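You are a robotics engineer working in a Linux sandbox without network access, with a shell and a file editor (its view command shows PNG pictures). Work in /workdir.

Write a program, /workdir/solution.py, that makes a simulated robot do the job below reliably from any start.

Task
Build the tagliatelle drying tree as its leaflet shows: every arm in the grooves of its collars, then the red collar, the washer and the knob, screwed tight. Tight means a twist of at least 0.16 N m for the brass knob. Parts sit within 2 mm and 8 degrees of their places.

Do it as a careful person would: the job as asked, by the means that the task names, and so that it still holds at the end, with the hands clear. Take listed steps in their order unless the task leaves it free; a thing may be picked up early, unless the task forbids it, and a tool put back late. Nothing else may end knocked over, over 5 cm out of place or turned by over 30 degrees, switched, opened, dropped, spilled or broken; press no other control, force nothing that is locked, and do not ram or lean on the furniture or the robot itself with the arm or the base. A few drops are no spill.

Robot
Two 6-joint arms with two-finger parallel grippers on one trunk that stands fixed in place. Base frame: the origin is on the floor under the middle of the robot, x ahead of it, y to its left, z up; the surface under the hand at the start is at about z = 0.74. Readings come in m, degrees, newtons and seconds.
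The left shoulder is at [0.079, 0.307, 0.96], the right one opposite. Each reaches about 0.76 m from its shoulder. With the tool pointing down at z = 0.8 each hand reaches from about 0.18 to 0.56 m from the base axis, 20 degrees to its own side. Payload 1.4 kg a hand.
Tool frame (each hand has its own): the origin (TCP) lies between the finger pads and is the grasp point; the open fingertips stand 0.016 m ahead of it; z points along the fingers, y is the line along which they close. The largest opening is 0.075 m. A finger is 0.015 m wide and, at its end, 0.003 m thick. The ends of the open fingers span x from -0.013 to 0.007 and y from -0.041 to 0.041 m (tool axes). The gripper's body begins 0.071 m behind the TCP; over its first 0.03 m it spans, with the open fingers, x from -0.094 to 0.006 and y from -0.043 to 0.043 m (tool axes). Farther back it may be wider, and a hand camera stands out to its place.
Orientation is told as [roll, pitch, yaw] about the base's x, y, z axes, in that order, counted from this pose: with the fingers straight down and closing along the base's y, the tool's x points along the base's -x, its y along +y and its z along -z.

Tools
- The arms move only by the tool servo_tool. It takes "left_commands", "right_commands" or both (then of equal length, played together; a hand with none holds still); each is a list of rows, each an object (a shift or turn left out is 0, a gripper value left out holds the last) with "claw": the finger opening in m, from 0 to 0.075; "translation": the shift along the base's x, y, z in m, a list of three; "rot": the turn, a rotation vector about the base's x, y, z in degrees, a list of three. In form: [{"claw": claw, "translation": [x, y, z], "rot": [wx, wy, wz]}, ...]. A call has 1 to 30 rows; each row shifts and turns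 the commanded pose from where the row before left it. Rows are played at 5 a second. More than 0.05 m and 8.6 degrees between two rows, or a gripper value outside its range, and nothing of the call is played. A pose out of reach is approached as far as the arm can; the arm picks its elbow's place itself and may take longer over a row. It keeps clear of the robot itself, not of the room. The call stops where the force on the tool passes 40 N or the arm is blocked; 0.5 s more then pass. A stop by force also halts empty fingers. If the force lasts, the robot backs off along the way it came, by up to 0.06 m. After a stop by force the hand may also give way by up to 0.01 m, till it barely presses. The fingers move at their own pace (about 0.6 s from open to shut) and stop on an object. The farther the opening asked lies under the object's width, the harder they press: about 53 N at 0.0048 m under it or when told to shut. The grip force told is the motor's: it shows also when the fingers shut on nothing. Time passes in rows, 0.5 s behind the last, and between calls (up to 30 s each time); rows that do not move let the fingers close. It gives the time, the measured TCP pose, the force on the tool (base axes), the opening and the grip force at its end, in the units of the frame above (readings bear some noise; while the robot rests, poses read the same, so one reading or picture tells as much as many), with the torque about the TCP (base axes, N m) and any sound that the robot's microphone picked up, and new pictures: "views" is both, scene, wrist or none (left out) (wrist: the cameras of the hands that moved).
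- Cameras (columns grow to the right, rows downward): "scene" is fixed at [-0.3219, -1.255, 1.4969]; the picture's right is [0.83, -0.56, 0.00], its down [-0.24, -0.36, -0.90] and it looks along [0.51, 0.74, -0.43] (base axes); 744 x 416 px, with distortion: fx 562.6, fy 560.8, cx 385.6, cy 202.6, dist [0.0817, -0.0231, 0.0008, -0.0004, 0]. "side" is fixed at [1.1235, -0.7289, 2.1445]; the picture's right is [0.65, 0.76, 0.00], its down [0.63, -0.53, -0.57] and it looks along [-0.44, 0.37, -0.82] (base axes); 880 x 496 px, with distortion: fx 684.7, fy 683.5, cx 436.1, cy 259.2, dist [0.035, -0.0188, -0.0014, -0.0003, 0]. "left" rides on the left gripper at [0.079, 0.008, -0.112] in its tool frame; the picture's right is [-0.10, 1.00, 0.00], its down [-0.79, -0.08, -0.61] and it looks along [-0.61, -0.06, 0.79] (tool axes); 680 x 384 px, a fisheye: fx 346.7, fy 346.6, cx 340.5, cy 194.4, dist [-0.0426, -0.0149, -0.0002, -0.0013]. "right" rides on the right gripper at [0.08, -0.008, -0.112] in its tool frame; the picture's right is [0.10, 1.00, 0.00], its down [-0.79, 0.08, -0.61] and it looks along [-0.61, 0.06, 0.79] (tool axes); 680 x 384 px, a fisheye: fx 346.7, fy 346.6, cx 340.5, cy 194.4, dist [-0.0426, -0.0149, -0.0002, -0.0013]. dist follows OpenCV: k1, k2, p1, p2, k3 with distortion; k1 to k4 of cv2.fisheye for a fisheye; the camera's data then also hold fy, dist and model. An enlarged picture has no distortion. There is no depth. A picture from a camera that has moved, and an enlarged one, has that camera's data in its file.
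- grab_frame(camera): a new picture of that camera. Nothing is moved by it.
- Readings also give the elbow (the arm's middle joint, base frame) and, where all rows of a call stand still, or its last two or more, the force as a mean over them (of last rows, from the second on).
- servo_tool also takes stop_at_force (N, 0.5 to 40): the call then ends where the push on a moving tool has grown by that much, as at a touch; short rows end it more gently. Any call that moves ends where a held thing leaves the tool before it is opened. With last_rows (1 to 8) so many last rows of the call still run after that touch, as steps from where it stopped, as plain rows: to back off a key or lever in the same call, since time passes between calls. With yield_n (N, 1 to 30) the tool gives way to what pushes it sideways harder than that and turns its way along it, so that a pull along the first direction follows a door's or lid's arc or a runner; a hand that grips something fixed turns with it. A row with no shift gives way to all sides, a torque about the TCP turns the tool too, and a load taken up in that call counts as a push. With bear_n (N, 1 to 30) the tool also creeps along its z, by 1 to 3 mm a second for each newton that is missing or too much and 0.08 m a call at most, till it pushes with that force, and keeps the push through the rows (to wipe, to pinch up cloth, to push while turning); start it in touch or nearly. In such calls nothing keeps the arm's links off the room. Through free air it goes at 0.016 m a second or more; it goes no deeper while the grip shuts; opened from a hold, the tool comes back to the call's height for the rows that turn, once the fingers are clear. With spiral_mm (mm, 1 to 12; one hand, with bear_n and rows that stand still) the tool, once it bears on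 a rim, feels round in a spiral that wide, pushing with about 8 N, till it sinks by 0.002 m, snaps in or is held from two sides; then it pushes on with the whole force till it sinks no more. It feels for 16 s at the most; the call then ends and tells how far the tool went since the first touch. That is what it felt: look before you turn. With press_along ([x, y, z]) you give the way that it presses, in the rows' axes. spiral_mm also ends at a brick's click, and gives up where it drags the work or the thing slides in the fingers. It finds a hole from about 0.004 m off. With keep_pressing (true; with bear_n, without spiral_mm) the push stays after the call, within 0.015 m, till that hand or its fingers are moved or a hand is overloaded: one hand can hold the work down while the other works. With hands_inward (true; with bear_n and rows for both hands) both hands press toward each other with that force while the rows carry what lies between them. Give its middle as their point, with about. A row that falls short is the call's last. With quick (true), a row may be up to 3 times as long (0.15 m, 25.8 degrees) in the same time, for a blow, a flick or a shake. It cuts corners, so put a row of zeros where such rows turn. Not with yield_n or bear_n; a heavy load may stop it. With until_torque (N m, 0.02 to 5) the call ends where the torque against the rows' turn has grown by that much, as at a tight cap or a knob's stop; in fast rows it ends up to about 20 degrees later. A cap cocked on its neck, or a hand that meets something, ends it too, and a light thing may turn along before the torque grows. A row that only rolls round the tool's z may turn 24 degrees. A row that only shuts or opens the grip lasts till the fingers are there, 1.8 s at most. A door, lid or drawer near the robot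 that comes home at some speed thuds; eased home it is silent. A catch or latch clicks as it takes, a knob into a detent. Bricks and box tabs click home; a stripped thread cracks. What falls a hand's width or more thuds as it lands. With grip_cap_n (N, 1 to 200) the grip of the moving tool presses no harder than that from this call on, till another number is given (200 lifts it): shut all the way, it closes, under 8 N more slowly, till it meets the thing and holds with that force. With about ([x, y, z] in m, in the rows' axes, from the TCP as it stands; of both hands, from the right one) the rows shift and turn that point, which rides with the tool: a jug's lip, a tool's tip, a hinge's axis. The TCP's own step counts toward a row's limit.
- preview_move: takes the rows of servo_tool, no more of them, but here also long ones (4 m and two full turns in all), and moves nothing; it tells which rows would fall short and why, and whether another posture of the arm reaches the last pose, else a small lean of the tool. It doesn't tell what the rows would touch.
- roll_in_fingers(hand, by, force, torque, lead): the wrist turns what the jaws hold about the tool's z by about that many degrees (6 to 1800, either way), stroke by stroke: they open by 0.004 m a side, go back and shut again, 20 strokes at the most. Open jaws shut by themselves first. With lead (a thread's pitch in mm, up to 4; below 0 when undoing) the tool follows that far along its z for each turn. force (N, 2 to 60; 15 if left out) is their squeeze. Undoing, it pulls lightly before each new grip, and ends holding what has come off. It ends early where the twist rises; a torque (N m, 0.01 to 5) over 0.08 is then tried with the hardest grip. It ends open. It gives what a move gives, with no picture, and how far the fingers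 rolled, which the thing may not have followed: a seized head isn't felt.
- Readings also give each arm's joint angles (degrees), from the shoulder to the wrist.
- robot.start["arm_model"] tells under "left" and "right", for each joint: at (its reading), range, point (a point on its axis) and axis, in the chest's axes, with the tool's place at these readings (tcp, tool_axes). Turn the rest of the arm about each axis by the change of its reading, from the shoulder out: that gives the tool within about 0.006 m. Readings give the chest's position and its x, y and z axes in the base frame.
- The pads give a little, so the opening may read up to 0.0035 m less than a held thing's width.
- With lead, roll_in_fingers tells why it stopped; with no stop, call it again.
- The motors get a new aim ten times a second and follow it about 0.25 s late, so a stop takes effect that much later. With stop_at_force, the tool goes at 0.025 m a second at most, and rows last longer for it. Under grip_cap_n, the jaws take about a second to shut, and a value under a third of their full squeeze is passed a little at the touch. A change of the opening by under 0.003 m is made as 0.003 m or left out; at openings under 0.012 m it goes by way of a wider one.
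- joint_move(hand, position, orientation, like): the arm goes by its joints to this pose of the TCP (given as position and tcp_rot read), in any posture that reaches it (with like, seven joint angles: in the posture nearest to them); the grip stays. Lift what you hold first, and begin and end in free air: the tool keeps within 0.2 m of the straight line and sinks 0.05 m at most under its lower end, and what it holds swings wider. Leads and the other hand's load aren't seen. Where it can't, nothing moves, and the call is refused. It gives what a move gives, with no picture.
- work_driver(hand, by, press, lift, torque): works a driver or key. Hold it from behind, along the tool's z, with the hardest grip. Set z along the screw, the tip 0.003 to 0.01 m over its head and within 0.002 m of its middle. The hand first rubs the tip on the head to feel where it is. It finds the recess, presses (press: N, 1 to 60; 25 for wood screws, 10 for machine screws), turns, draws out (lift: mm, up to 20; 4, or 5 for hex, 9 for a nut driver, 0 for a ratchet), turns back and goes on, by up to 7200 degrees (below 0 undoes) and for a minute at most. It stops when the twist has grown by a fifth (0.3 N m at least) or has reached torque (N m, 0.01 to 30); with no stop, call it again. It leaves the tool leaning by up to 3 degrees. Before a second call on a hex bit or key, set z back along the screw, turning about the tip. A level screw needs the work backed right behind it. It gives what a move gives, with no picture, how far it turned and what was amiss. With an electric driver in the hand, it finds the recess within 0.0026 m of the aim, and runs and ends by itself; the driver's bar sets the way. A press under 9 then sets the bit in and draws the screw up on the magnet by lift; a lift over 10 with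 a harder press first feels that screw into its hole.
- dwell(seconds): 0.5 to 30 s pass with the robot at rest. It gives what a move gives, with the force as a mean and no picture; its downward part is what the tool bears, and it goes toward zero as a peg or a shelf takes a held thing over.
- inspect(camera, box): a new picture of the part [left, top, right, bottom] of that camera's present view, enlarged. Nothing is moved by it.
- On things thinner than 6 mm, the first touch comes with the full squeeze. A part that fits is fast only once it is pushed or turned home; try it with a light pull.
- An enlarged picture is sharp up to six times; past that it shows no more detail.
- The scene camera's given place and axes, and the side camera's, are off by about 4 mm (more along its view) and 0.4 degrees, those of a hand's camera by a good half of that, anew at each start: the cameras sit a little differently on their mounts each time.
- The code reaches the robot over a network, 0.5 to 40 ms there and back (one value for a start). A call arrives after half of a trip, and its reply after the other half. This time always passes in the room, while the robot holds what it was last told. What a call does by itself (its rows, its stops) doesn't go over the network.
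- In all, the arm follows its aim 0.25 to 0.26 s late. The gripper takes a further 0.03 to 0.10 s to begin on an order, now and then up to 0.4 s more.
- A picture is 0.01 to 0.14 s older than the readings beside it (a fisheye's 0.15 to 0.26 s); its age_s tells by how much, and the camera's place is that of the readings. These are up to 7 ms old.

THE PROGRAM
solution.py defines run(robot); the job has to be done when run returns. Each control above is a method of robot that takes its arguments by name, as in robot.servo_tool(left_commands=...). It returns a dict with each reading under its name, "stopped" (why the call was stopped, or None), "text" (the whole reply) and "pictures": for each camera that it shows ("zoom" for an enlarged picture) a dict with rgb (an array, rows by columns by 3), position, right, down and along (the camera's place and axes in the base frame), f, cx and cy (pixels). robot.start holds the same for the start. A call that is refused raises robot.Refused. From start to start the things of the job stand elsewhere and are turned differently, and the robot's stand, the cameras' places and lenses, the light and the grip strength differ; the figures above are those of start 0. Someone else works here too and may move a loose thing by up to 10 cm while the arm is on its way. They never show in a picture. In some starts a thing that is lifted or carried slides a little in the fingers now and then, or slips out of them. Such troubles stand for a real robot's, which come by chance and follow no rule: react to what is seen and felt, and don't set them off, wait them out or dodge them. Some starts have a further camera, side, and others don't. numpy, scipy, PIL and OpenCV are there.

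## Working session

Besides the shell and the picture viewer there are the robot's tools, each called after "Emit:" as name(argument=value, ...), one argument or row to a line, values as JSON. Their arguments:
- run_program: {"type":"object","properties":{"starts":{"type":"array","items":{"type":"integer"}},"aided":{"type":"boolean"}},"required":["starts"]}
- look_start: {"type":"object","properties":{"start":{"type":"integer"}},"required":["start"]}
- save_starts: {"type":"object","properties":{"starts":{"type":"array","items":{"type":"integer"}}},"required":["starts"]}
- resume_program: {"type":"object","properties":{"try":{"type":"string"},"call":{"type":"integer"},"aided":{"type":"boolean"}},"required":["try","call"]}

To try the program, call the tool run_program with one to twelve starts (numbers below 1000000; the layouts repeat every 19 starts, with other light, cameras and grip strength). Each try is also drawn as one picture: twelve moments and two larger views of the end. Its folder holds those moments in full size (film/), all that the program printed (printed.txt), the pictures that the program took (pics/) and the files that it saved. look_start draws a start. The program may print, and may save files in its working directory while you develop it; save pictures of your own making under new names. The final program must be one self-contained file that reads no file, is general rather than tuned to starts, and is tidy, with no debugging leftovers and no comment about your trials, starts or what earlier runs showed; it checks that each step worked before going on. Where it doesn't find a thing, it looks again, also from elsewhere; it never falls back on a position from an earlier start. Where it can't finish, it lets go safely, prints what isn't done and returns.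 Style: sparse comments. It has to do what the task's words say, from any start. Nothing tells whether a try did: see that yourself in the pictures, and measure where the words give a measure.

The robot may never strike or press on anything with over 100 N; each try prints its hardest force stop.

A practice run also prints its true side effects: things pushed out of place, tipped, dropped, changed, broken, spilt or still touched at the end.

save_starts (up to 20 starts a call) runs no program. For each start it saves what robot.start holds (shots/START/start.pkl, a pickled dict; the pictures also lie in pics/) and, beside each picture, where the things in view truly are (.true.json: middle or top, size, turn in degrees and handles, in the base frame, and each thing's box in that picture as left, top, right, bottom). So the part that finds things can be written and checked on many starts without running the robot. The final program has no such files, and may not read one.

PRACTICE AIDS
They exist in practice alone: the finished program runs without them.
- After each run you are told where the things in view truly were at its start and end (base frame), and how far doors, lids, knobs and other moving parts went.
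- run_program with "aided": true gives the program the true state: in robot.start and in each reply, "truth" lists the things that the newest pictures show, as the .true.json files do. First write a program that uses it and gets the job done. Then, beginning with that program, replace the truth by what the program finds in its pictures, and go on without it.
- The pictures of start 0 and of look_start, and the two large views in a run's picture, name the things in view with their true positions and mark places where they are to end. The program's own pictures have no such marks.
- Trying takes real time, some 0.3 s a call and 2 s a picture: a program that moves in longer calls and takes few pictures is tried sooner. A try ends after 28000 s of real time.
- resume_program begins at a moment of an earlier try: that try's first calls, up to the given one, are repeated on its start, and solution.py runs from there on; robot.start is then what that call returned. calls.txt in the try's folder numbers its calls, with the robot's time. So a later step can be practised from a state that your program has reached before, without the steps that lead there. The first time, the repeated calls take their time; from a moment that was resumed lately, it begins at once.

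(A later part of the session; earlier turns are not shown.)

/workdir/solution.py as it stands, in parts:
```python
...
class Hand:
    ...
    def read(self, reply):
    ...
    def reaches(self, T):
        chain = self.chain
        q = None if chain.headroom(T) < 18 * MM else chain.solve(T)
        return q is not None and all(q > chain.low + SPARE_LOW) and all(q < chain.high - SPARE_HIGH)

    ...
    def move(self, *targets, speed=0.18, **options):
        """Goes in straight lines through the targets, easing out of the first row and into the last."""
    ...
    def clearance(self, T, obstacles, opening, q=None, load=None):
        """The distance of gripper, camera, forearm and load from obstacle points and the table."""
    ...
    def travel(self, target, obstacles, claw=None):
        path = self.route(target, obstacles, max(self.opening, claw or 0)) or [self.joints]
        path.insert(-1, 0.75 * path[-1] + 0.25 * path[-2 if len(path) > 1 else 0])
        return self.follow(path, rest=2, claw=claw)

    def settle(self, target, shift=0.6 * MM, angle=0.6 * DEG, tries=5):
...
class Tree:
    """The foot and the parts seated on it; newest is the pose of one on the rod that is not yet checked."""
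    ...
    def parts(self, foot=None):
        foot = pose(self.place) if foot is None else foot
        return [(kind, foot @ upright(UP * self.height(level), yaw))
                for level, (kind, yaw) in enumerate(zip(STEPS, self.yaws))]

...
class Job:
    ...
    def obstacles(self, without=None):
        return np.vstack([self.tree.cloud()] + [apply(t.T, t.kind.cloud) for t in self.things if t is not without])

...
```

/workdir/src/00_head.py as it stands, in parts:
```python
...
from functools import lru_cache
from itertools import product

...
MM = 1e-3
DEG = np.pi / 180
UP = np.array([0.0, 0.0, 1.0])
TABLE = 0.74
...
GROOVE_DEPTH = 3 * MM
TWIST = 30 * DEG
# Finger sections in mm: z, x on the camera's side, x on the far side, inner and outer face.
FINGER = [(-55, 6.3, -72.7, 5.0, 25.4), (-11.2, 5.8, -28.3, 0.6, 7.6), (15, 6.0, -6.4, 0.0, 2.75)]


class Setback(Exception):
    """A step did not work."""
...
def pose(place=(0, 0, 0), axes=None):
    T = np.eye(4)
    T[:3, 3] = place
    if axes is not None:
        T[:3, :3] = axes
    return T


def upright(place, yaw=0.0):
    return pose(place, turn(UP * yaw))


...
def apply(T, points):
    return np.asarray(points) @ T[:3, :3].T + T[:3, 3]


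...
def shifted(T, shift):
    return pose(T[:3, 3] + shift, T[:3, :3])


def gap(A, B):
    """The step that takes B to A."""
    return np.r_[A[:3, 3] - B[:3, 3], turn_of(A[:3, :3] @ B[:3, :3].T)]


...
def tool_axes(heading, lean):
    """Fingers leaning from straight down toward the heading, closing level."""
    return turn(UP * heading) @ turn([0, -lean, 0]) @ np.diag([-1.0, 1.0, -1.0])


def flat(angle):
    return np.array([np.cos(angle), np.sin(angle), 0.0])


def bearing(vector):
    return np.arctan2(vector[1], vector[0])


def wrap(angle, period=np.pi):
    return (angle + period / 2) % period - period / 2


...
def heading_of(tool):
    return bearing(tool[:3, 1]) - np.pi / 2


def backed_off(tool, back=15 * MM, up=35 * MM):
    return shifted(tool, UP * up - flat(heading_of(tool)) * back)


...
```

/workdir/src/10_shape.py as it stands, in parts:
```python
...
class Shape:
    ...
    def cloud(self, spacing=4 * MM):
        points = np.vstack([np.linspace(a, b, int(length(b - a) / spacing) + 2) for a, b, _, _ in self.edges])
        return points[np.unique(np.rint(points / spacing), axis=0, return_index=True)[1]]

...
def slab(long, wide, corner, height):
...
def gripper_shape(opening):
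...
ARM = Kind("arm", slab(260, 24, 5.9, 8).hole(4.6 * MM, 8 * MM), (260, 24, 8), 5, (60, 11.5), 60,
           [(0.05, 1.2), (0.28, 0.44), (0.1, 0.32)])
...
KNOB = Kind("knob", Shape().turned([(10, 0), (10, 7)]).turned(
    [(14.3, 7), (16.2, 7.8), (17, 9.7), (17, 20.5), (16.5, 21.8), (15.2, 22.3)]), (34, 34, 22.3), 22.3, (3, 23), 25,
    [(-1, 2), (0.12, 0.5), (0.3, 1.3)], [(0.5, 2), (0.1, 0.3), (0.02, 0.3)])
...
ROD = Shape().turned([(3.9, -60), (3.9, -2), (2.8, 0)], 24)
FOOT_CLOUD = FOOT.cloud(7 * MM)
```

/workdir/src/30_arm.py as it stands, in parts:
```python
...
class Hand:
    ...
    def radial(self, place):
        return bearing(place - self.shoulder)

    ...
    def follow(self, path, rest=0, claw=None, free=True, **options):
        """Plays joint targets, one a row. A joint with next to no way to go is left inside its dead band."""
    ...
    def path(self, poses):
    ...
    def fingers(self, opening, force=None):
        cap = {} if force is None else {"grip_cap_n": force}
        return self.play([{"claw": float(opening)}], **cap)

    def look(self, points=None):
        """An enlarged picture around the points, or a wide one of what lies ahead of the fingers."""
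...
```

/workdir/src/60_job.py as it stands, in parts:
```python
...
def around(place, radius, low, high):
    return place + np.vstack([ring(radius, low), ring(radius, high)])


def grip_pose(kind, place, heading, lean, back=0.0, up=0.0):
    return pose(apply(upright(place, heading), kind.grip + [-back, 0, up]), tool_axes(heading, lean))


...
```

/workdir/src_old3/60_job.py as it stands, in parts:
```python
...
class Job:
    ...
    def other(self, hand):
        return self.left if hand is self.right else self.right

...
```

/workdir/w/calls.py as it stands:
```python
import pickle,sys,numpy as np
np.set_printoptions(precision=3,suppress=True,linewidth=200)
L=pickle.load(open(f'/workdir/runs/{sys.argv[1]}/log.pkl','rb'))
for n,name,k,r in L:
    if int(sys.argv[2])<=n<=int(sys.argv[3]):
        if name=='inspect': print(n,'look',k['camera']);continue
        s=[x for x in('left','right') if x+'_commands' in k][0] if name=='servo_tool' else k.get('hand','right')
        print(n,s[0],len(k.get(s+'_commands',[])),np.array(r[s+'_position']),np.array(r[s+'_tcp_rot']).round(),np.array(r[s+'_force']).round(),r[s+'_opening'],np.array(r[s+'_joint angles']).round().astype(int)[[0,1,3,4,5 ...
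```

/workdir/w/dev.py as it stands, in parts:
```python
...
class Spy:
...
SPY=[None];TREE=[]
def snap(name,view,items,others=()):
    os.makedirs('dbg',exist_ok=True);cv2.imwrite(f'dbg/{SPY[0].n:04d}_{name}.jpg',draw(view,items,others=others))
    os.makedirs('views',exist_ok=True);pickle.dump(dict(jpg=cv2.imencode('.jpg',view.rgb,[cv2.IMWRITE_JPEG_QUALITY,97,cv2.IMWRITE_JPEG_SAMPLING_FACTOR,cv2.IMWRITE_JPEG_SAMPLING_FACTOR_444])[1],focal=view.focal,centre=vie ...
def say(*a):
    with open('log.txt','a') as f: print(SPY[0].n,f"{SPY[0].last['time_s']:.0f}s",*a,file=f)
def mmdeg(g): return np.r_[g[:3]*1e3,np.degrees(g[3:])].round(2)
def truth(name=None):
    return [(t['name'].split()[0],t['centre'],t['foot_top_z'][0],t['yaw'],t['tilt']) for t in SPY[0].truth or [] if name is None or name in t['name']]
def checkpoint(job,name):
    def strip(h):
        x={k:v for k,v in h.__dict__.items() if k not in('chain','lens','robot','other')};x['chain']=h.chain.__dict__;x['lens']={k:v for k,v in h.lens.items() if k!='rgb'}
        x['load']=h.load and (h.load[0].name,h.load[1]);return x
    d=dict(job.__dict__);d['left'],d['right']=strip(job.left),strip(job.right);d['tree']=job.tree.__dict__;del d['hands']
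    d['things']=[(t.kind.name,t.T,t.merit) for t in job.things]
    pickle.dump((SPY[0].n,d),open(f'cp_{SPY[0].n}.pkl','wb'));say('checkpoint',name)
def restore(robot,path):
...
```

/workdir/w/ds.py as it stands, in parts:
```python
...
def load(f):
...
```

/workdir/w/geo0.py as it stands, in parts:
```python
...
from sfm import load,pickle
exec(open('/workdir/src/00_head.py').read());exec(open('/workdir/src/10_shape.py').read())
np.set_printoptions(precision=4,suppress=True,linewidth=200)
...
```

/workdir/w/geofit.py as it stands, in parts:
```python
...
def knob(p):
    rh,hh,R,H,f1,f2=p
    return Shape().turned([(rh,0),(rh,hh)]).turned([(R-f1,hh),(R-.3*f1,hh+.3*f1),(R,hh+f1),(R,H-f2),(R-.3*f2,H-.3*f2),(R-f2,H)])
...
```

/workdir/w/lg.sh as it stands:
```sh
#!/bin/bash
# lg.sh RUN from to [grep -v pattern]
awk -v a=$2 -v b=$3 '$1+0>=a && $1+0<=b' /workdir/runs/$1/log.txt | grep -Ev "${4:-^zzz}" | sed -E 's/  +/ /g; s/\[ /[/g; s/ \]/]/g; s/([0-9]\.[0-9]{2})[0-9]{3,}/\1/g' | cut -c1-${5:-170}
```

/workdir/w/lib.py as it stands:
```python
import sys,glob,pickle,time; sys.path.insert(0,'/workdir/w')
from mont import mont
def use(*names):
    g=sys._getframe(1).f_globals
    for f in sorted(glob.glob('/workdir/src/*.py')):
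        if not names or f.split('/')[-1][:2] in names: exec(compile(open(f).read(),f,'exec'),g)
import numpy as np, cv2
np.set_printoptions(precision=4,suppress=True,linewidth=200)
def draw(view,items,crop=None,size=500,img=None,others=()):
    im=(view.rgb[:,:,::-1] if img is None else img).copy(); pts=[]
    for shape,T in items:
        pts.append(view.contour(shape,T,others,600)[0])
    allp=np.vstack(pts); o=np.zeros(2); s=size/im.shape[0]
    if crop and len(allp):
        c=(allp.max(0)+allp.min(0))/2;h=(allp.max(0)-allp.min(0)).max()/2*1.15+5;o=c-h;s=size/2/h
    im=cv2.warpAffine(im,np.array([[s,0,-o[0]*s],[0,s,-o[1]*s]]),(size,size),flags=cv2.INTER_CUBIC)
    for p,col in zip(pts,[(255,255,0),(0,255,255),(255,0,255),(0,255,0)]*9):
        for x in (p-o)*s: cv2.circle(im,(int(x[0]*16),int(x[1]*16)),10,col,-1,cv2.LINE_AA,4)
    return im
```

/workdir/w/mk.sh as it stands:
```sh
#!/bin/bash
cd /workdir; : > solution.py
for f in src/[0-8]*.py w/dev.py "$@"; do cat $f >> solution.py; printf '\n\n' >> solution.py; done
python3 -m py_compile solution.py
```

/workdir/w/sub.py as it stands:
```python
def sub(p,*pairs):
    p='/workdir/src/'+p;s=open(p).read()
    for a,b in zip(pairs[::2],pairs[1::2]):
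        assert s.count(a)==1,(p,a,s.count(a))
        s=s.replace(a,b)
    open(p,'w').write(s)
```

Emit:
resume_program(
  try="022_start38",
  call=456,
  aided=true,
)

```text
start 38: the program ran to its end; ended at 1157 s after 62 calls; force stops 0; side effects: none; picture: runs/023_start38/film.png
truly, at the start (base frame, m): marble tree foot middle [0.503, -0.122, 0.876], turned 166.0 degrees; drying arm middle [0.433, 0.272, 0.761], turned 1.0 degrees; drying arm middle [0.434, 0.224, 0.761], turned 1.0 degrees; drying arm middle [0.436, 0.176, 0.761], turned 1.0 degrees; drying arm middle [0.437, 0.128, 0.761], turned 1.0 degrees; drying arm middle [0.438, 0.08, 0.761], turned 1.0 degrees; drying arm middle [0.439, 0.032, 0.761], turned 1.0 degrees; grooved collar middle [0.436, -0.557, 0.751], turned 37.0 degrees; grooved collar middle [0.613, -0.492, 0.751], turned -81.0 degrees; grooved collar middle [0.394, -0.301, 0.756], turned -133.0 degrees; grooved collar middle [0.414, -0.429, 0.756], turned -145.0 degrees; grooved collar middle [0.323, -0.329, 0.756], turned -106.0 degrees; red top collar middle [0.487, -0.317, 0.752], turned -70.0 degrees; wide washer middle [0.343, -0.385, 0.755], turned -90.0 degrees; brass knob middle [0.351, -0.465, 0.756], turned 100.0 degrees; drying arm tray middle [0.436, 0.152, 0.748], turned -89.0 degrees
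truly, at the end (base frame, m): marble tree foot middle [0.452, -0.12, 0.876], turned 162.0 degrees; drying arm middle [0.453, -0.12, 0.981], turned -49.0 degrees; drying arm middle [0.452, -0.12, 0.957], turned -79.0 degrees; drying arm middle [0.452, -0.12, 0.933], turned -108.0 degrees; drying arm middle [0.453, -0.12, 0.862], turned -19.0 degrees; drying arm middle [0.452, -0.119, 0.909], turned 41.0 degrees; drying arm middle [0.453, -0.119, 0.886], turned 12.0 degrees; grooved collar middle [0.452, -0.119, 0.945], turned 86.0 degrees; grooved collar middle [0.452, -0.119, 0.969], turned -64.0 degrees; grooved collar middle [0.453, -0.12, 0.874], turned -3.0 degrees; grooved collar middle [0.452, -0.12, 0.921], turned -123.0 degrees; grooved collar middle [0.452, -0.119, 0.898], turned -153.0 degrees; red top collar middle [0.453, -0.12, 0.99], turned -49.0 degrees; wide washer middle [0.452, -0.12, 0.998], turned -44.0 degrees; brass knob middle [0.452, -0.12, 1.016], turned -167.0 degrees; drying arm tray middle [0.436, 0.152, 0.748], turned -89.0 degrees
```

```bash
cd /workdir; R=$(ls runs | tail -1); w/lg.sh $R 419 620 ' rod ' 220
```

```text
458 1019s survey t0.68 k0.83
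458 1019s grasp [0.35 -40. 42. 0. 0. 56. 4.3]
460 1023s close 0.84 [-1.68 1.3 1.79 1.93 3.07 0.19]
462 1027s gripped 0.0331 [-0.2 -0.19 -1.58 -0.02 -0.04 -0.05]
464 1029s load 0.87 [0.71 -0.02 -0.11 0.01 -0.18 0.35] tilt 0.7 open 0.0331
464 1029s checkpoint knob
464 1029s range 45.0 -65.0
469 1052s load 0.83 [0.46 -0.07 -0.2 0.05 0.07 -0.38] tilt 1.3 open 0.0331
470 1052s side 0.89 170 depth 1.03 hole [-3.48 1.52 5.43]
472 1057s load 0.85 [0.27 0.05 -0. 0.01 -0.32 -0.44] tilt 1.5 open 0.0331
473 1057s side 0.89 171 depth 0.62 hole [-2.71 0.65 5.7]
475 1061s load 0.86 [0.38 -0.05 -0.15 -0.04 -0.11 0.85] tilt 1.4 open 0.0331
476 1061s side 0.88 169 depth 0.14 hole [-2.26 2.11 5.85]
478 1066s load 0.85 [0.16 -0.01 -0.07 0.03 -0.04 0.63] tilt 1.4 open 0.0331
479 1066s side 0.88 172 depth 0.15 hole [-1.92 2.21 6.15]
481 1070s load 0.86 [-0.31 0.03 0.16 -0.01 0.09 -1.25] tilt 2.1 open 0.0331
482 1070s side 0.86 172 depth 0.10 hole [-0.44 0.18 7.21]
482 1070s checkpoint lined
483 1072s (([0.453, -0.12, 1.022], [1.01, 1.034], -121.0, 1), ([0.452, -0.12, 0.876], 0.74, 162.0, 0)) [-2.7 -1.1 -0.1]
484 1072s load 0.83 [-0.11 -0.15 -0.07 -0.1 0.03 0.13] tilt 0.7 open 0.0331
485 1072s side 0.85 168 depth -0.32 hole [0.23 -0.76 -1.36]
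485 1072s (([0.453, -0.12, 1.022], [1.01, 1.034], -121.0, 1), ([0.452, -0.12, 0.876], 0.74, 162.0, 0))
486 1077s checkpoint pressed
487 1082s glide [0.56 -0.57 1.17 0.3 0.42 0.74] [-2.8 -5. -4.]
487 1082s (([0.452, -0.12, 1.018], [1.007, 1.03], 129.0, 0), ([0.452, -0.12, 0.876], 0.74, 162.0, 0)) [-0.05, 0.31, 0.15]
488 1082s load 0.84 [-0.41 0.17 0.09 0.08 -0.56 0.14] tilt 0.1 open 0.0329
488 1082s (([0.452, -0.12, 1.018], [1.007, 1.03], 129.0, 0), ([0.452, -0.12, 0.876], 0.74, 162.0, 0))
488 1082s checkpoint turned
489 1083s glide [0.37 -0.57 -7.47 0.1 0.42 -0.69] [-8.4 -7.9 -10.4]
490 1083s load 0.84 [-0.07 0.03 0.03 0.06 -0.3 0.19] tilt 0.2 open 0.0329
490 1083s pulled (([0.452, -0.12, 1.018], [1.007, 1.03], 127.0, 0), ([0.452, -0.12, 0.877], 0.74, 162.0, 0)) [-8.4 -7.9 -10.4]
491 1084s glide [0.77 -0.97 -0.57 0.06 0.04 -0.69] [5.5 4.9 3.7]
492 1086s open (([0.452, -0.12, 1.018], [1.007, 1.03], 127.0, 0), ([0.452, -0.12, 0.876], 0.74, 162.0, 0))
494 1092s back [1.49 1.47 3.17 0.13 -0.61 -0.15] [-0.04, -0.06, -0.08] (([0.452, -0.12, 1.018], [1.007, 1.03], 127.0, 0), ([0.452, -0.12, 0.876], 0.74, 162.0, 0))
496 1098s stroke 0.0324 [1.62 -0.98 2.65 -0.2 -0.15 0.67] [-0.06, 0.11, 0.12] (([0.452, -0.12, 1.018], [1.006, 1.029], 17.0, 0), ([0.452, -0.12, 0.876], 0.74, 162.0, 0))
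498 1104s back [2.54 0.33 3.39 0.29 -0.84 -0.14] [-0.05, -0.02, -0.04] (([0.452, -0.12, 1.018], [1.006, 1.029], 18.0, 0), ([0.452, -0.12, 0.876], 0.74, 162.0, 0))
500 1109s stroke 0.0331 [0.11 -0.36 2.25 -0.28 0.06 0.66] [-0.09, 0.11, 0.13] (([0.452, -0.12, 1.017], [1.006, 1.029], -92.0, 0), ([0.452, -0.12, 0.876], 0.74, 162.0, 0))
502 1115s back [0. 0.83 1.69 0.11 -0.37 0.02] [-0.07, -0.06, -0.07] (([0.452, -0.12, 1.017], [1.006, 1.029], -92.0, 0), ([0.452, -0.12, 0.876], 0.74, 162.0, 0))
504 1121s stroke 0.0326 [0.75 -0.66 1.04 -0.19 0.41 0.75] [-0.1, 0.06, 0.15] (([0.452, -0.12, 1.017], [1.006, 1.029], 161.0, 0), ([0.452, -0.12, 0.876], 0.74, 162.0, 0))
506 1127s back [0.22 0.31 0.73 -0.21 -0.17 -0.15] [-0.07, -0.05, -0.08] (([0.452, -0.12, 1.017], [1.006, 1.029], 161.0, 0), ([0.452, -0.12, 0.876], 0.74, 162.0, 0))
508 1133s stroke 0.0326 [0.24 -0.07 0.75 -0.25 0.43 0.78] [-0.05, 0.15, 0.08] (([0.452, -0.12, 1.017], [1.005, 1.028], 50.0, 0), ([0.452, -0.12, 0.876], 0.74, 162.0, 0))
510 1138s back [-0.09 0.31 -0.14 0.03 -0.02 0.15] [-0.07, -0.04, -0.1] (([0.452, -0.12, 1.017], [1.005, 1.028], 50.0, 0), ([0.452, -0.12, 0.876], 0.74, 162.0, 0))
512 1144s stroke 0.0331 [0.07 -0.35 -0.58 -0.12 0.49 0.76] [-0.13, 0.16, 0.12] (([0.452, -0.12, 1.016], [1.005, 1.028], -59.0, 0), ([0.452, -0.12, 0.876], 0.74, 162.0, 0))
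514 1149s back [-0.88 0.5 -0.31 -0.14 -0.26 0.05] [-0.05, -0.06, -0.06] (([0.452, -0.12, 1.016], [1.005, 1.028], -59.0, 0), ([0.452, -0.12, 0.876], 0.74, 162.0, 0))
516 1155s stroke 0.0324 [0.85 -0.58 0.09 -0.39 0.54 0.61] [-0.09, 0.13, 0.12] (([0.452, -0.12, 1.016], [1.004, 1.027], -167.0, 0), ([0.452, -0.12, 0.876], 0.74, 162.0, 0))
517 1156s checkpoint six
```

```bash
cd /workdir && cat > w/x6.py <<'E'
def kt():
    t=[t for t in SPY[0].truth if 'knob' in t['name']];f=truth('marble');r=truth('red');w=truth('washer')
    return (t and (t[0]['foot_top_z'][0],t[0]['yaw']),f and (f[0][1][:2],f[0][3]),r and r[0][3],w and w[0][3])
def arc(hand,place,a,b,lean):
    n=int(abs(b-a)/(7*DEG))+1
    return hand.path([grip_pose(KNOB,place,h,lean) for h in np.linspace(a,b,n+1)[1:]])
def run(robot):
    robot=SPY[0]=Spy(robot)
    try:
        job=restore(robot,'/workdir/runs/023_start38/cp_517.pkl');tree=job.tree;hand=job.right;SPY[0].n=518
        lean=52*DEG;radial=hand.radial(tree.place);a,b=radial+55*DEG,radial-55*DEG
        z=1.0042
        for k,F in enumerate([8]*15+[8,8,12,12,16,16,20,25,30]):
            place=np.r_[tree.place[:2],max(z-0.00038*k,0.9997)]
            hand.follow(arc(hand,place,b,a,lean),rest=2);m0=robot.last['right_moment']
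            hand.fingers(0,F)
            hand.follow(arc(hand,place,a,b,lean),rest=2,free=False);say('stroke',F,hand.opening,robot.last['right_grasp_force'],mmdeg(gap(hand.tool,grip_pose(KNOB,place,b,lean))),robot.last['right_moment'],robot.last.get('right_mean moment'),kt())
            hand.fingers(0.047)
            if k in(8,11,14,18): 
                checkpoint(job,f's{k}');snap('end',hand.look(around(place,.03,-.03,.03)),[])
        print(robot.last['text'])
    except Exception: say(traceback.format_exc());print(traceback.format_exc()[-600:])
    finally: pickle.dump(robot.log,open('log.pkl','wb'))
E
w/mk.sh w/x6.py; tail -2 runs/023_start38/calls.txt
```

```text
517 1156.5 s servo_tool
518 1156.5 s inspect
```

Emit:
resume_program(
  try="023_start38",
  call=518,
  aided=true,
)

```text
start 38: the program ran to its end; ended at 1376 s after 78 calls; force stops 0; side effects: tree knob is still touched; picture: runs/024_start38/film.png
truly, at the start (base frame, m): marble tree foot middle [0.503, -0.122, 0.876], turned 166.0 degrees; drying arm middle [0.433, 0.272, 0.761], turned 1.0 degrees; drying arm middle [0.434, 0.224, 0.761], turned 1.0 degrees; drying arm middle [0.436, 0.176, 0.761], turned 1.0 degrees; drying arm middle [0.437, 0.128, 0.761], turned 1.0 degrees; drying arm middle [0.438, 0.08, 0.761], turned 1.0 degrees; drying arm middle [0.439, 0.032, 0.761], turned 1.0 degrees; grooved collar middle [0.436, -0.557, 0.751], turned 37.0 degrees; grooved collar middle [0.613, -0.492, 0.751], turned -81.0 degrees; grooved collar middle [0.394, -0.301, 0.756], turned -133.0 degrees; grooved collar middle [0.414, -0.429, 0.756], turned -145.0 degrees; grooved collar middle [0.323, -0.329, 0.756], turned -106.0 degrees; red top collar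 middle [0.487, -0.317, 0.752], turned -70.0 degrees; wide washer middle [0.343, -0.385, 0.755], turned -90.0 degrees; brass knob middle [0.351, -0.465, 0.756], turned 100.0 degrees; drying arm tray middle [0.436, 0.152, 0.748], turned -89.0 degrees
truly, at the end (base frame, m): marble tree foot middle [0.452, -0.12, 0.876], turned 162.0 degrees; drying arm middle [0.453, -0.12, 0.981], turned -61.0 degrees; drying arm middle [0.452, -0.12, 0.957], turned -87.0 degrees; drying arm middle [0.452, -0.12, 0.933], turned -114.0 degrees; drying arm middle [0.453, -0.12, 0.862], turned -19.0 degrees; drying arm middle [0.452, -0.119, 0.909], turned 39.0 degrees; drying arm middle [0.452, -0.119, 0.886], turned 12.0 degrees; grooved collar middle [0.452, -0.12, 0.945], turned 79.0 degrees; grooved collar middle [0.452, -0.119, 0.969], turned -74.0 degrees; grooved collar middle [0.452, -0.12, 0.874], turned -3.0 degrees; grooved collar middle [0.452, -0.12, 0.921], turned -127.0 degrees; grooved collar middle [0.452, -0.119, 0.898], turned -155.0 degrees; red top collar middle [0.453, -0.12, 0.989], turned -63.0 degrees; wide washer middle [0.452, -0.12, 0.997], turned -64.0 degrees; brass knob middle [0.452, -0.12, 1.009], turned 123.0 degrees; drying arm tray middle [0.436, 0.152, 0.748], turned -89.0 degrees
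ening,robot.last['right_grasp_force'],mmdeg(gap(hand.tool,grip_pose(KNOB,place,b,lean))),robot.last['right_moment'],robot.last.get('right_mean moment'),kt())
    ~~~~~~~~~~~^^^^^^^^^^^^^^^^^^^^^^^^^^^^^^^^^^^^^^^^^^^^
  File "solution.py", line 636, in follow
    reply = self.play(rows + [STILL] * rest, **options)
  File "solution.py", line 615, in play
    raise Setback(f"the {self.side} hand fell short: {reply['stopped'] or 'out of reach'}")
<run_path>.Setback: the right hand fell short: stopped in row 17 (right hand): the held thing left the tool; the commanded pose is now the measured one
```

```bash
cd /workdir; R=$(ls runs | tail -1); w/lg.sh $R 419 720 ' rod ' 220; tail -5 runs/$R/printed.txt | cut -c1-300
```

```text
521 1167s stroke 8 0.0334 10.9 [0.98 -0.47 1.51 -0.04 0.35 0.63] [0.03, 0.08, 0.11] None ((1.004, 84.0), ([0.452, -0.12], 162.0), -49.0, -44.0)
525 1178s stroke 8 0.0336 10.0 [0.52 -0.4 0.6 -0.05 0.05 0.64] [-0.01, 0.06, 0.13] None ((1.004, -25.0), ([0.452, -0.12], 162.0), -49.0, -44.0)
529 1189s stroke 8 0.0326 11.5 [0.48 -0.32 0.48 0.08 0.42 0.76] [-0.08, 0.07, 0.11] None ((1.003, -135.0), ([0.452, -0.12], 162.0), -49.0, -44.0)
533 1200s stroke 8 0.0336 8.8 [1.24 -0.85 0.89 0.14 -0.29 0.48] [-0.04, 0.06, 0.14] None ((1.003, 116.0), ([0.452, -0.12], 162.0), -49.0, -44.0)
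537 1212s stroke 8 0.0329 6.9 [1.32 -0.92 -0.46 0.19 0.22 0.36] [-0.05, 0.09, 0.12] None ((1.003, 15.0), ([0.452, -0.12], 162.0), -49.0, -44.0)
541 1224s stroke 8 0.0336 11.2 [-0.05 -0.3 1.57 0.07 -0.09 0.72] [0.0, 0.07, 0.17] None ((1.002, -95.0), ([0.452, -0.12], 162.0), -49.0, -44.0)
545 1235s stroke 8 0.0331 8.5 [1.42 -0.94 0.19 0.04 0.14 0.47] [0.02, 0.04, 0.16] None ((1.002, 161.0), ([0.452, -0.12], 162.0), -49.0, -44.0)
549 1246s stroke 8 0.0334 10.6 [0.21 -0.3 0.39 0.28 0.28 0.69] [-0.01, 0.08, 0.11] None ((1.001, 51.0), ([0.452, -0.12], 162.0), -49.0, -44.0)
553 1258s stroke 8 0.0338 10.8 [0.64 -0.53 0.25 -0.15 0.2 0.44] [-0.06, 0.06, 0.14] None ((1.001, -58.0), ([0.452, -0.12], 162.0), -49.0, -44.0)
554 1260s checkpoint s8
558 1270s stroke 8 0.0326 10.9 [0.23 -0.41 0.14 -0.13 0.23 0.61] [-0.08, 0.08, 0.1] None ((1.001, -165.0), ([0.452, -0.12], 162.0), -49.0, -44.0)
562 1282s stroke 8 0.0336 11.0 [0.26 -0.26 0.74 0.26 0.22 0.6] [-0.01, 0.11, 0.13] None ((1.0, 85.0), ([0.452, -0.12], 162.0), -49.0, -44.0)
566 1294s stroke 8 0.0331 8.1 [1.03 -0.93 0.34 0.1 0.2 0.59] [-0.02, 0.05, 0.13] None ((1.0, -17.0), ([0.452, -0.12], 162.0), -49.0, -44.0)
567 1295s checkpoint s11
571 1306s stroke 8 0.0336 11.3 [-0.21 -0.15 -0. 0.21 0.34 0.78] [-0.02, 0.11, 0.15] None ((1.0, -127.0), ([0.452, -0.12], 162.0), -49.0, -44.0)
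575 1317s stroke 8 0.0336 10.7 [0.12 -0.12 0.93 0.22 0.33 0.79] [-0.01, 0.07, 0.13] None ((0.999, 127.0), ([0.452, -0.12], 162.0), -49.0, -44.0)
579 1328s stroke 8 0.0329 7.9 [0.19 -0.23 0.6 -0.01 0.39 0.66] [0.06, 0.07, 0.14] None ((0.999, 16.0), ([0.452, -0.12], 162.0), -51.0, -47.0)
580 1330s checkpoint s14
584 1340s stroke 8 0.0336 11.7 [0.41 -0.26 1.32 0.15 0.14 0.86] [0.01, 0.09, 0.16] None ((0.998, -91.0), ([0.452, -0.12], 162.0), -55.0, -52.0)
588 1352s stroke 8 0.0329 8.9 [0.69 -0.33 1.11 0.08 0.28 0.77] [0.02, 0.1, 0.18] None ((0.998, 167.0), ([0.452, -0.12], 162.0), -61.0, -60.0)
592 1364s stroke 12 0.0324 7.6 [7. -4.4 2.2 0.05 -1.11 -0.63] [0.09, -0.04, 0.21] None ((0.998, 123.0), ([0.452, -0.12], 162.0), -63.0, -64.0)
596 1376s [stop stopped in row 17 (right hand): the held thing left the tool; the commanded pose is now the measured one]
596 1376s Traceback (most recent call last):
    reply = self.play(rows + [STILL] * rest, **options)
  File "solution.py", line 615, in play
    raise Setback(f"the {self.side} hand fell short: {reply['stopped'] or 'out of reach'}")
<run_path>.Setback: the right hand fell short: stopped in row 17 (right hand): the held thing left the tool; the commanded pose is now the measured one
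```

```bash
cd /workdir && cat > src/66_knob.py <<'E'
    # ------------------------------------------------------------ the knob

    def swing_range(self, hand, lean, obstacles):
        """The widest run of headings, clockwise, through which the hand can turn the knob."""
        tree = self.tree
        headings = hand.radial(tree.place) + np.arange(56, -57, -4) * DEG
        fits = lambda T: hand.reaches(T) and hand.clearance(T, obstacles, 0.05) > 20 * MM
        good = [all(fits(grip_pose(KNOB, place, heading, lean)) for place in (tree.seat, tree.tip)) for heading in headings]
        runs = [[heading for _, heading in run] for ok, run in groupby(zip(good, headings), lambda pair: pair[0]) if ok]
        return max(runs, key=len, default=[])

    def brace_poses(self, hand):
        """Poses in which shut fingers stand against the leading side of a top arm, each with the way there."""
        tree, options = self.tree, []
        arms = [T for kind, T in tree.parts() if kind is ARM]
        for rank, end, swing, lean in product((0, 1), (0, np.pi), (0, -20, -40, 20), (42, 52, 62)):
            T = arms[-1 - rank]
            out = tree.yaw + TWIST * (len(arms) - 1 - rank) + end
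            place, way = T[:3, 3] + flat(out) * 112 * MM + UP * 6 * MM, flat(out + np.pi / 2)
            heading = hand.radial(place) + swing * DEG
            near = abs(wrap(out - hand.other.radial(tree.place) - np.pi, 2 * np.pi))
            cost = 3 * max(110 * DEG - near, 0) + rank + abs(wrap(heading - out)) / 2 + (swing / 60 + lean / 30)
            options.append((cost, pose(place, tool_axes(heading, lean * DEG)), way, apply(upright(T[:3, 3], out), ARM.cloud)))
        for cost, T, way, arm in sorted(options, key=lambda option: option[0]):
            poses = (shifted(T, -way * back * MM) for back in range(12, 50))
            T = next(T for T in poses if hand.clearance(T, arm, 0) > 0)
            before = shifted(T, -way * 14 * MM)
            if all(map(hand.reaches, (T, backed_off(before, 10 * MM, 35 * MM)))) and hand.clearance(before, tree.cloud(), 0) > 5 * MM:
                say('brace', cost, (T[:3, 3] - tree.place) * 1e3, heading_of(T) / DEG, np.arccos(-T[2, 2]) / DEG)  # dev
                yield T, before

    def brace(self, hand):
        """Keeps the arms from being dragged round by the knob. Returns the pose to retreat to."""
        for T, before in self.brace_poses(hand):
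            if len(self.swing_range(hand.other, KNOB_LEAN, apply(T, HAND_CLOUD))) > 9:
                hand.travel(backed_off(before, 10 * MM, 35 * MM), self.obstacles(), 0)
                hand.move(before, T, speed=0.04, rest=2)
                hand.settle(T, MM, 2 * DEG, 2)
                return before
        raise Setback("the arms cannot be braced")

E
cd w && python3 - <<'E'
from sub import sub
sub('00_head.py','from itertools import product','from itertools import groupby, product','TWIST = 30 * DEG\n','TWIST = 30 * DEG\nPITCH = 1.25 * MM\nKNOB_LEAN = 52 * DEG\n')
sub('10_shape.py','FOOT_CLOUD =','''HAND_CLOUD = np.vstack([gripper_shape(0).cloud(8 * MM), [0.095, 0, -0.112], [0.08, 0.02, -0.112], [0.08, -0.02, -0.112],
                        apply(pose([-0.042, 0, -0.2]), slab(104, 132, 10, 146).cloud(15 * MM))])
FOOT_CLOUD =''')
E
cat > t15.py <<'E'
from lib import *
import types,time
exec(open('/workdir/solution.py').read())
notes=[]
def say(*a): notes.append(a)
job=Job(types.SimpleNamespace(start=pickle.load(open('../shots/0/start.pkl','rb'))))
for place in ((.452,-.12),(.513,-.04),(.45,.05),(.53,-.07)):
  for yaw in range(0,180,15):
    t0=time.time();job.tree=tree=Tree(np.r_[place,TABLE]);tree.yaw=yaw*DEG;tree.yaws=[tree.yaw+TWIST*(k//2) for k in range(13)]
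    for i,(T,b) in enumerate(job.brace_poses(job.left)):
        r=job.swing_range(job.right,KNOB_LEAN,apply(T,HAND_CLOUD))
        if len(r)>9: break
    n=notes[-1];print(place,(yaw+150)%180,i,f'cost {n[1]:.1f} bearing {bearing(n[2])/DEG:.0f} z {n[2][2]:.0f} head {n[3]:.0f} lean {n[4]:.0f} swing {4*len(r)-4} {time.time()-t0:.1f}s')
E
cd .. && w/mk.sh && cd w && python3 t15.py
```

```text
Traceback (most recent call last):
  File "<string>", line 1737, in brace_poses
StopIteration

The above exception was the direct cause of the following exception:

Traceback (most recent call last):
  File "/workdir/w/t15.py", line 10, in <module>
    for i,(T,b) in enumerate(job.brace_poses(job.left)):
                   ~~~~~~~~~^^^^^^^^^^^^^^^^^^^^^^^^^^^
RuntimeError: generator raised StopIteration
```

```bash
cd /workdir/w && python3 - <<'E'
from sub import sub
sub('66_knob.py','''            poses = (shifted(T, -way * back * MM) for back in range(12, 50))
            T = next(T for T in poses if hand.clearance(T, arm, 0) > 0)
''','''            poses = [shifted(T, -way * back * MM) for back in range(12, 40)]
            T = next((T for T in poses if hand.clearance(T, arm, 0) > 0), T)
''')
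E
cd .. && w/mk.sh && cd w && python3 t15.py
```

```text
(0.452, -0.12) 150 0 cost 3.3 bearing 109 z 220 head -84 lean 42 swing 56 0.3s
(0.452, -0.12) 165 0 cost 4.2 bearing 122 z 220 head -87 lean 42 swing 44 0.3s
(0.452, -0.12) 0 3 cost 5.5 bearing 136 z 220 head -91 lean 52 swing 44 0.5s
(0.452, -0.12) 15 9 cost 6.8 bearing 153 z 220 head -54 lean 52 swing 44 0.8s
(0.452, -0.12) 30 0 cost 2.5 bearing 16 z 244 head -57 lean 62 swing 44 0.2s
(0.452, -0.12) 45 0 cost 1.9 bearing 30 z 244 head -76 lean 62 swing 92 0.1s
(0.452, -0.12) 60 0 cost 1.5 bearing 48 z 244 head -76 lean 52 swing 76 0.1s
(0.452, -0.12) 75 0 cost 1.3 bearing 63 z 244 head -77 lean 52 swing 68 0.1s
(0.452, -0.12) 90 0 cost 0.8 bearing 80 z 244 head -78 lean 42 swing 48 0.1s
(0.452, -0.12) 105 0 cost 1.3 bearing 96 z 244 head -81 lean 42 swing 52 0.1s
(0.452, -0.12) 120 0 cost 1.8 bearing 80 z 220 head -78 lean 42 swing 60 0.1s
(0.452, -0.12) 135 0 cost 2.3 bearing 96 z 220 head -81 lean 42 swing 56 0.2s
(0.513, -0.04) 150 0 cost 2.9 bearing 110 z 220 head -71 lean 42 swing 52 0.2s
(0.513, -0.04) 165 0 cost 3.8 bearing 124 z 220 head -75 lean 42 swing 52 0.3s
(0.513, -0.04) 0 0 cost 4.8 bearing 137 z 220 head -79 lean 42 swing 40 0.3s
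(0.513, -0.04) 15 6 cost 6.2 bearing 152 z 220 head -62 lean 52 swing 44 0.7s
(0.513, -0.04) 30 13 cost 7.5 bearing 166 z 220 head -65 lean 62 swing 44 1.0s
(0.513, -0.04) 45 0 cost 2.0 bearing 31 z 244 head -66 lean 62 swing 88 0.1s
(0.513, -0.04) 60 0 cost 2.1 bearing 47 z 244 head -45 lean 52 swing 56 0.1s
(0.513, -0.04) 75 0 cost 1.4 bearing 62 z 244 head -66 lean 52 swing 68 0.1s
(0.513, -0.04) 90 0 cost 0.9 bearing 79 z 244 head -67 lean 42 swing 48 0.1s
(0.513, -0.04) 105 0 cost 1.1 bearing 95 z 244 head -69 lean 42 swing 40 0.1s
(0.513, -0.04) 120 0 cost 1.9 bearing 110 z 244 head -71 lean 42 swing 48 0.1s
(0.513, -0.04) 135 0 cost 2.1 bearing 95 z 220 head -69 lean 42 swing 56 0.1s
(0.45, 0.05) 150 2 cost 2.2 bearing 110 z 220 head -65 lean 42 swing 60 0.2s
(0.45, 0.05) 165 6 cost 3.1 bearing 124 z 220 head -69 lean 42 swing 60 0.5s
(0.45, 0.05) 0 7 cost 4.1 bearing 137 z 220 head -73 lean 42 swing 48 0.6s
(0.45, 0.05) 15 12 cost 5.4 bearing 151 z 220 head -78 lean 52 swing 48 0.9s
(0.45, 0.05) 30 0 cost 1.5 bearing 19 z 244 head -62 lean 42 swing 52 0.1s
(0.45, 0.05) 45 0 cost 1.4 bearing 33 z 244 head -60 lean 42 swing 76 0.1s
(0.45, 0.05) 60 0 cost 1.3 bearing 48 z 244 head -59 lean 42 swing 76 0.1s
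(0.45, 0.05) 75 0 cost 1.1 bearing 64 z 244 head -59 lean 42 swing 68 0.1s
(0.45, 0.05) 90 0 cost 1.0 bearing 78 z 244 head -59 lean 42 swing 60 0.1s
(0.45, 0.05) 105 0 cost 0.9 bearing 95 z 244 head -61 lean 42 swing 52 0.1s
(0.45, 0.05) 120 0 cost 1.2 bearing 110 z 244 head -65 lean 42 swing 44 0.1s
(0.45, 0.05) 135 0 cost 1.9 bearing 95 z 220 head -61 lean 42 swing 64 0.1s
(0.53, -0.07) 150 0 cost 3.1 bearing 110 z 220 head -73 lean 42 swing 52 0.2s
(0.53, -0.07) 165 0 cost 4.0 bearing 124 z 220 head -77 lean 42 swing 48 0.3s
(0.53, -0.07) 0 0 cost 5.0 bearing 137 z 220 head -80 lean 42 swing 36 0.3s
(0.53, -0.07) 15 5 cost 6.4 bearing 152 z 220 head -63 lean 52 swing 36 0.6s
(0.53, -0.07) 30 15 cost 7.7 bearing 166 z 220 head -66 lean 62 swing 40 1.1s
(0.53, -0.07) 45 0 cost 2.5 bearing 31 z 244 head -48 lean 62 swing 52 0.2s
(0.53, -0.07) 60 0 cost 2.4 bearing 45 z 244 head -47 lean 62 swing 60 0.1s
(0.53, -0.07) 75 0 cost 1.7 bearing 62 z 244 head -68 lean 62 swing 76 0.1s
(0.53, -0.07) 90 0 cost 1.3 bearing 79 z 244 head -69 lean 52 swing 56 0.1s
(0.53, -0.07) 105 0 cost 1.2 bearing 95 z 244 head -71 lean 42 swing 36 0.1s
(0.53, -0.07) 120 0 cost 2.1 bearing 110 z 244 head -73 lean 42 swing 44 0.1s
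(0.53, -0.07) 135 0 cost 2.2 bearing 95 z 220 head -71 lean 42 swing 52 0.2s
```

```bash
cd /workdir && cat > w/x6.py <<'E'
def kt():
    t=[t for t in SPY[0].truth if 'knob' in t['name']];f=truth('marble');r=truth('red');w=truth('washer')
    return (t and (t[0]['foot_top_z'][0],t[0]['yaw']),f and (f[0][1][:2],f[0][3]),r and r[0][3],w and w[0][3])
def arc(hand,place,a,b,lean):
    n=int(abs(b-a)/(7*DEG))+1
    return hand.path([grip_pose(KNOB,place,h,lean) for h in np.linspace(a,b,n+1)[1:]])
def run(robot):
    robot=SPY[0]=Spy(robot)
    try:
        job=restore(robot,'/workdir/runs/024_start38/cp_567.pkl');tree=job.tree;hand=job.right;SPY[0].n=568
        lean=KNOB_LEAN;radial=hand.radial(tree.place);place=np.r_[tree.place[:2],0.9993]
        hand.follow(arc(hand,place,radial-55*DEG,radial+55*DEG,lean),rest=2)
        job.brace(job.left);say(job.left.force,kt())
        snap('brace',job.left.look(),[]);robot.grab_frame(camera='side')
        r=job.swing_range(hand,lean,apply(job.left.tool,HAND_CLOUD));a,b=r[0],r[-1];say((a-radial)/DEG,(b-radial)/DEG)
        snap('brace',hand.look(around(place,.03,-.03,.03)),[])
        checkpoint(job,'braced')
        for k in range(12):
            hand.fingers(0,45);hs=np.linspace(a,b,4);out=[]
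            for h0,h1 in zip(hs,hs[1:]):
                hand.follow(arc(hand,place,h0,h1,lean),rest=2,free=False);out.append((robot.last['right_moment'][2],kt()[0][1]))
            say('stroke',hand.opening,mmdeg(gap(hand.tool,grip_pose(KNOB,place,b,lean))),out,kt(),job.left.force)
            hand.fingers(0.047)
            hand.follow(arc(hand,place,b,a,lean),rest=2)
            if out[-1][0]>.8: break
    except Exception: say(traceback.format_exc());print(traceback.format_exc()[-600:])
    finally: pickle.dump(robot.log,open('log.pkl','wb'))
E
w/mk.sh w/x6.py; sed -n 567,569p runs/024_start38/calls.txt
```

```text
567 1294.9 s servo_tool
568 1295.0 s inspect
569 1299.2 s servo_tool
```

Emit:
resume_program(
  try="024_start38",
  call=568,
  aided=true,
)

```text
start 38: the program ran to its end; ended at 1316 s after 13 calls; force stops 0; side effects: none; picture: runs/025_start38/film.png
truly, at the start (base frame, m): marble tree foot middle [0.503, -0.122, 0.876], turned 166.0 degrees; drying arm middle [0.433, 0.272, 0.761], turned 1.0 degrees; drying arm middle [0.434, 0.224, 0.761], turned 1.0 degrees; drying arm middle [0.436, 0.176, 0.761], turned 1.0 degrees; drying arm middle [0.437, 0.128, 0.761], turned 1.0 degrees; drying arm middle [0.438, 0.08, 0.761], turned 1.0 degrees; drying arm middle [0.439, 0.032, 0.761], turned 1.0 degrees; grooved collar middle [0.436, -0.557, 0.751], turned 37.0 degrees; grooved collar middle [0.613, -0.492, 0.751], turned -81.0 degrees; grooved collar middle [0.394, -0.301, 0.756], turned -133.0 degrees; grooved collar middle [0.414, -0.429, 0.756], turned -145.0 degrees; grooved collar middle [0.323, -0.329, 0.756], turned -106.0 degrees; red top collar middle [0.487, -0.317, 0.752], turned -70.0 degrees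; wide washer middle [0.343, -0.385, 0.755], turned -90.0 degrees; brass knob middle [0.351, -0.465, 0.756], turned 100.0 degrees; drying arm tray middle [0.436, 0.152, 0.748], turned -89.0 degrees
truly, at the end (base frame, m): marble tree foot middle [0.452, -0.12, 0.876], turned 162.0 degrees; drying arm middle [0.453, -0.12, 0.981], turned -47.0 degrees; drying arm middle [0.452, -0.119, 0.957], turned -77.0 degrees; drying arm middle [0.452, -0.12, 0.933], turned -108.0 degrees; drying arm middle [0.453, -0.12, 0.862], turned -19.0 degrees; drying arm middle [0.452, -0.119, 0.909], turned 41.0 degrees; drying arm middle [0.453, -0.119, 0.886], turned 12.0 degrees; grooved collar middle [0.452, -0.119, 0.945], turned 87.0 degrees; grooved collar middle [0.452, -0.119, 0.969], turned -62.0 degrees; grooved collar middle [0.453, -0.12, 0.874], turned -3.0 degrees; grooved collar middle [0.452, -0.12, 0.921], turned -123.0 degrees; grooved collar middle [0.452, -0.119, 0.898], turned -153.0 degrees; red top collar middle [0.453, -0.12, 0.99], turned -47.0 degrees; wide washer middle [0.452, -0.12, 0.998], turned -41.0 degrees; brass knob middle [0.452, -0.12, 1.011], turned -68.0 degrees; drying arm tray middle [0.436, 0.152, 0.748], turned -89.0 degrees
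Traceback (most recent call last):
  File "solution.py", line 1889, in run
    hand.fingers(0.047)
    ~~~~~~~~~~~~^^^^^^^
  File "solution.py", line 767, in fingers
    return self.play([{"claw": float(opening)}], **cap)
           ~~~~~~~~~^^^^^^^^^^^^^^^^^^^^^^^^^^^^^^^^^^^
  File "solution.py", line 619, in play
    raise Setback(f"the {self.side} hand fell short: {reply['stopped'] or 'out of reach'}")
<run_path>.Setback: the right hand fell short: out of reach
```

```bash
cd /workdir; R=$(ls runs | tail -1); w/lg.sh $R 419 720 ' rod ' 240; ls runs/$R/pics | head
```

```text
569 1299s brace 2.09 [-2.97 113.56 220.] -79.88 42.0
573 1309s [6.4 -3. -0.1] ((1.0, -17.0), ([0.452, -0.12], 162.0), -47.0, -41.0)
575 1309s 56.0 3.99
576 1309s checkpoint braced
580 1315s stroke 0.0329 [-0.56 0.16 0.32 -0.09 0.95 0.42] [(0.1, -33.0), (0.14, -51.0), (0.12, -68.0)] ((1.0, -68.0), ([0.452, -0.12], 162.0), -47.0, -41.0) [5.4 -2. 0.2]
581 1316s Traceback (most recent call last):
630_zoom.json
630_zoom.png
636_zoom.json
636_zoom.png
637_side.json
637_side.png
638_zoom.json
638_zoom.png
```

```bash
cd /workdir; python3 - <<'E'
import pickle
L=pickle.load(open('/workdir/runs/025_start38/log.pkl','rb'))
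for n,name,k,r in L[-3:]: print(n,[l for l in r['text'].split('\n') if 'reach' in l])
E
cd runs/025_start38; python3 -c "
import cv2,numpy as np
a=cv2.imread('pics/637_side.png');a=cv2.resize(a[60:380,260:700],None,fx=1.6,fy=1.6,interpolation=cv2.INTER_CUBIC);b=cv2.resize(cv2.imread('pics/636_zoom.png'),(512,512));cv2.imwrite('/tmp/a.png',np.hstack([a,b]))"
```

```text
579 []
580 []
581 ["right hand out of reach, approached as far as the arm can: row 1 (row 1: the arm can't take that pose from this posture; short by 0.0 m and 3.0 degrees)"]
```

View /tmp/a.png

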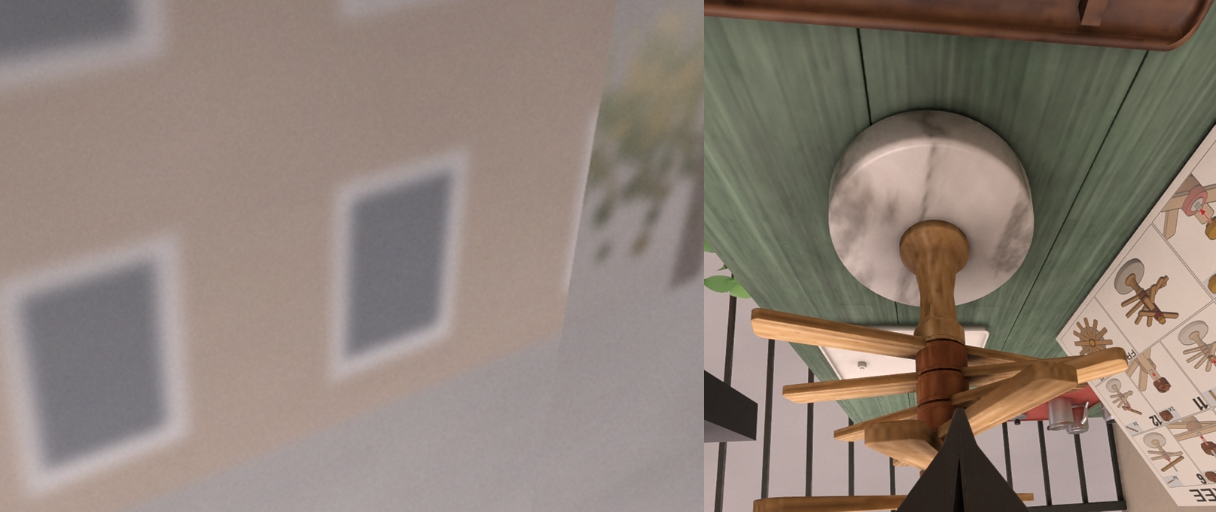

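```bash
cd /workdir && python3 w/calls.py 025_start38 568 582; python3 - <<'E'
import pickle,glob
L=pickle.load(open('/workdir/runs/025_start38/log.pkl','rb'))
print(L[-1][2]);print(L[-1][3]['text'])
E
```

```text
569 r 18 [ 0.454 -0.124  1.02 ] [  2. -52.  78.] [-8.  1. -3.] 0.047 [ 11  19  82  56  42 -58] 
570 l 21 [ 0.464 -0.006  1.003] [ 10. -42. -90.] [-8.  4. -3.] 0.0 [ 31  29  69  48  62 -46] 
571 l 9 [ 0.452 -0.02   0.964] [  9. -42. -90.] [ 9. -4.  2.] 0.0 [ 34  28  79  38  62 -45] 
572 l 3 [ 0.454 -0.019  0.966] [ 10. -42. -90.] [-1.  0. -4.] 0.0 [ 33  28  79  38  62 -45] 
573 l 3 [ 0.454 -0.02   0.967] [ 10. -42. -90.] [ 6. -3. -0.] 0.0 [ 34  28  79  38  62 -44] 
574 look left
{'right_commands': [{'claw': 0.047}]}
time_s: 1316.3
left_position: [0.4536, -0.0208, 0.9676]
left_tcp_rot: [9.9, -42.5, -90.5]
left_force: [5.5, -2.0, -0.5]
left_mean force: [5.88, -2.31, 0.01]
left_moment: [-0.01, 0.03, -0.08]
left_opening: 0.0
left_grasp_force: 40.6
left_joint angles: [33.5, 28.1, 0.0, 78.8, 38.2, 62.4, -44.2]
left_elbow: [0.1799, 0.22, 1.1928]
right_position: [0.4524, -0.1223, 1.0185]
right_tcp_rot: [1.2, -50.0, 28.8]
right_force: [-1.4, -0.6, 0.1]
right_mean force: [-0.07, 0.1, -0.5]
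right_moment: [0.0, -0.02, 0.04]
right_opening: 0.0468
right_grasp_force: 0.0
right_joint angles: [22.4, 0.9, 0.0, 106.7, 22.6, 83.9, -4.1]
right_elbow: [0.082, -0.2907, 1.2241]
right hand out of reach, approached as far as the arm can: row 1 (row 1: the arm can't take that pose from this posture; short by 0.0 m and 3.0 degrees)
right joints allow a turn about the tool's z of: [120.0, -110.0]
chest position: [0.0002, 0.0001, 0.9599]
chest axes: [[1.0, 0.0, 0.0], [0.0, 1.0, 0.0], [0.0, 0.0, 1.0]]Traceback (most recent call last):
  File "/workdir/w/calls.py", line 8, in <module>
    print(n,s[0],len(k.get(s+'_commands',[])),np.array(r[s+'_position']),np.array(r[s+'_tcp_rot']).round(),np.array(r[s+'_force']).round(),r[s+'_opening'],np.array(r[s+'_joint angles']).round().astype(int)[[0,1,3,4,5,6]],(r['stopped'] or '')[:60])
                                                       ~^^^^^^^^^^^^^^^
KeyError: 'right_position'
```

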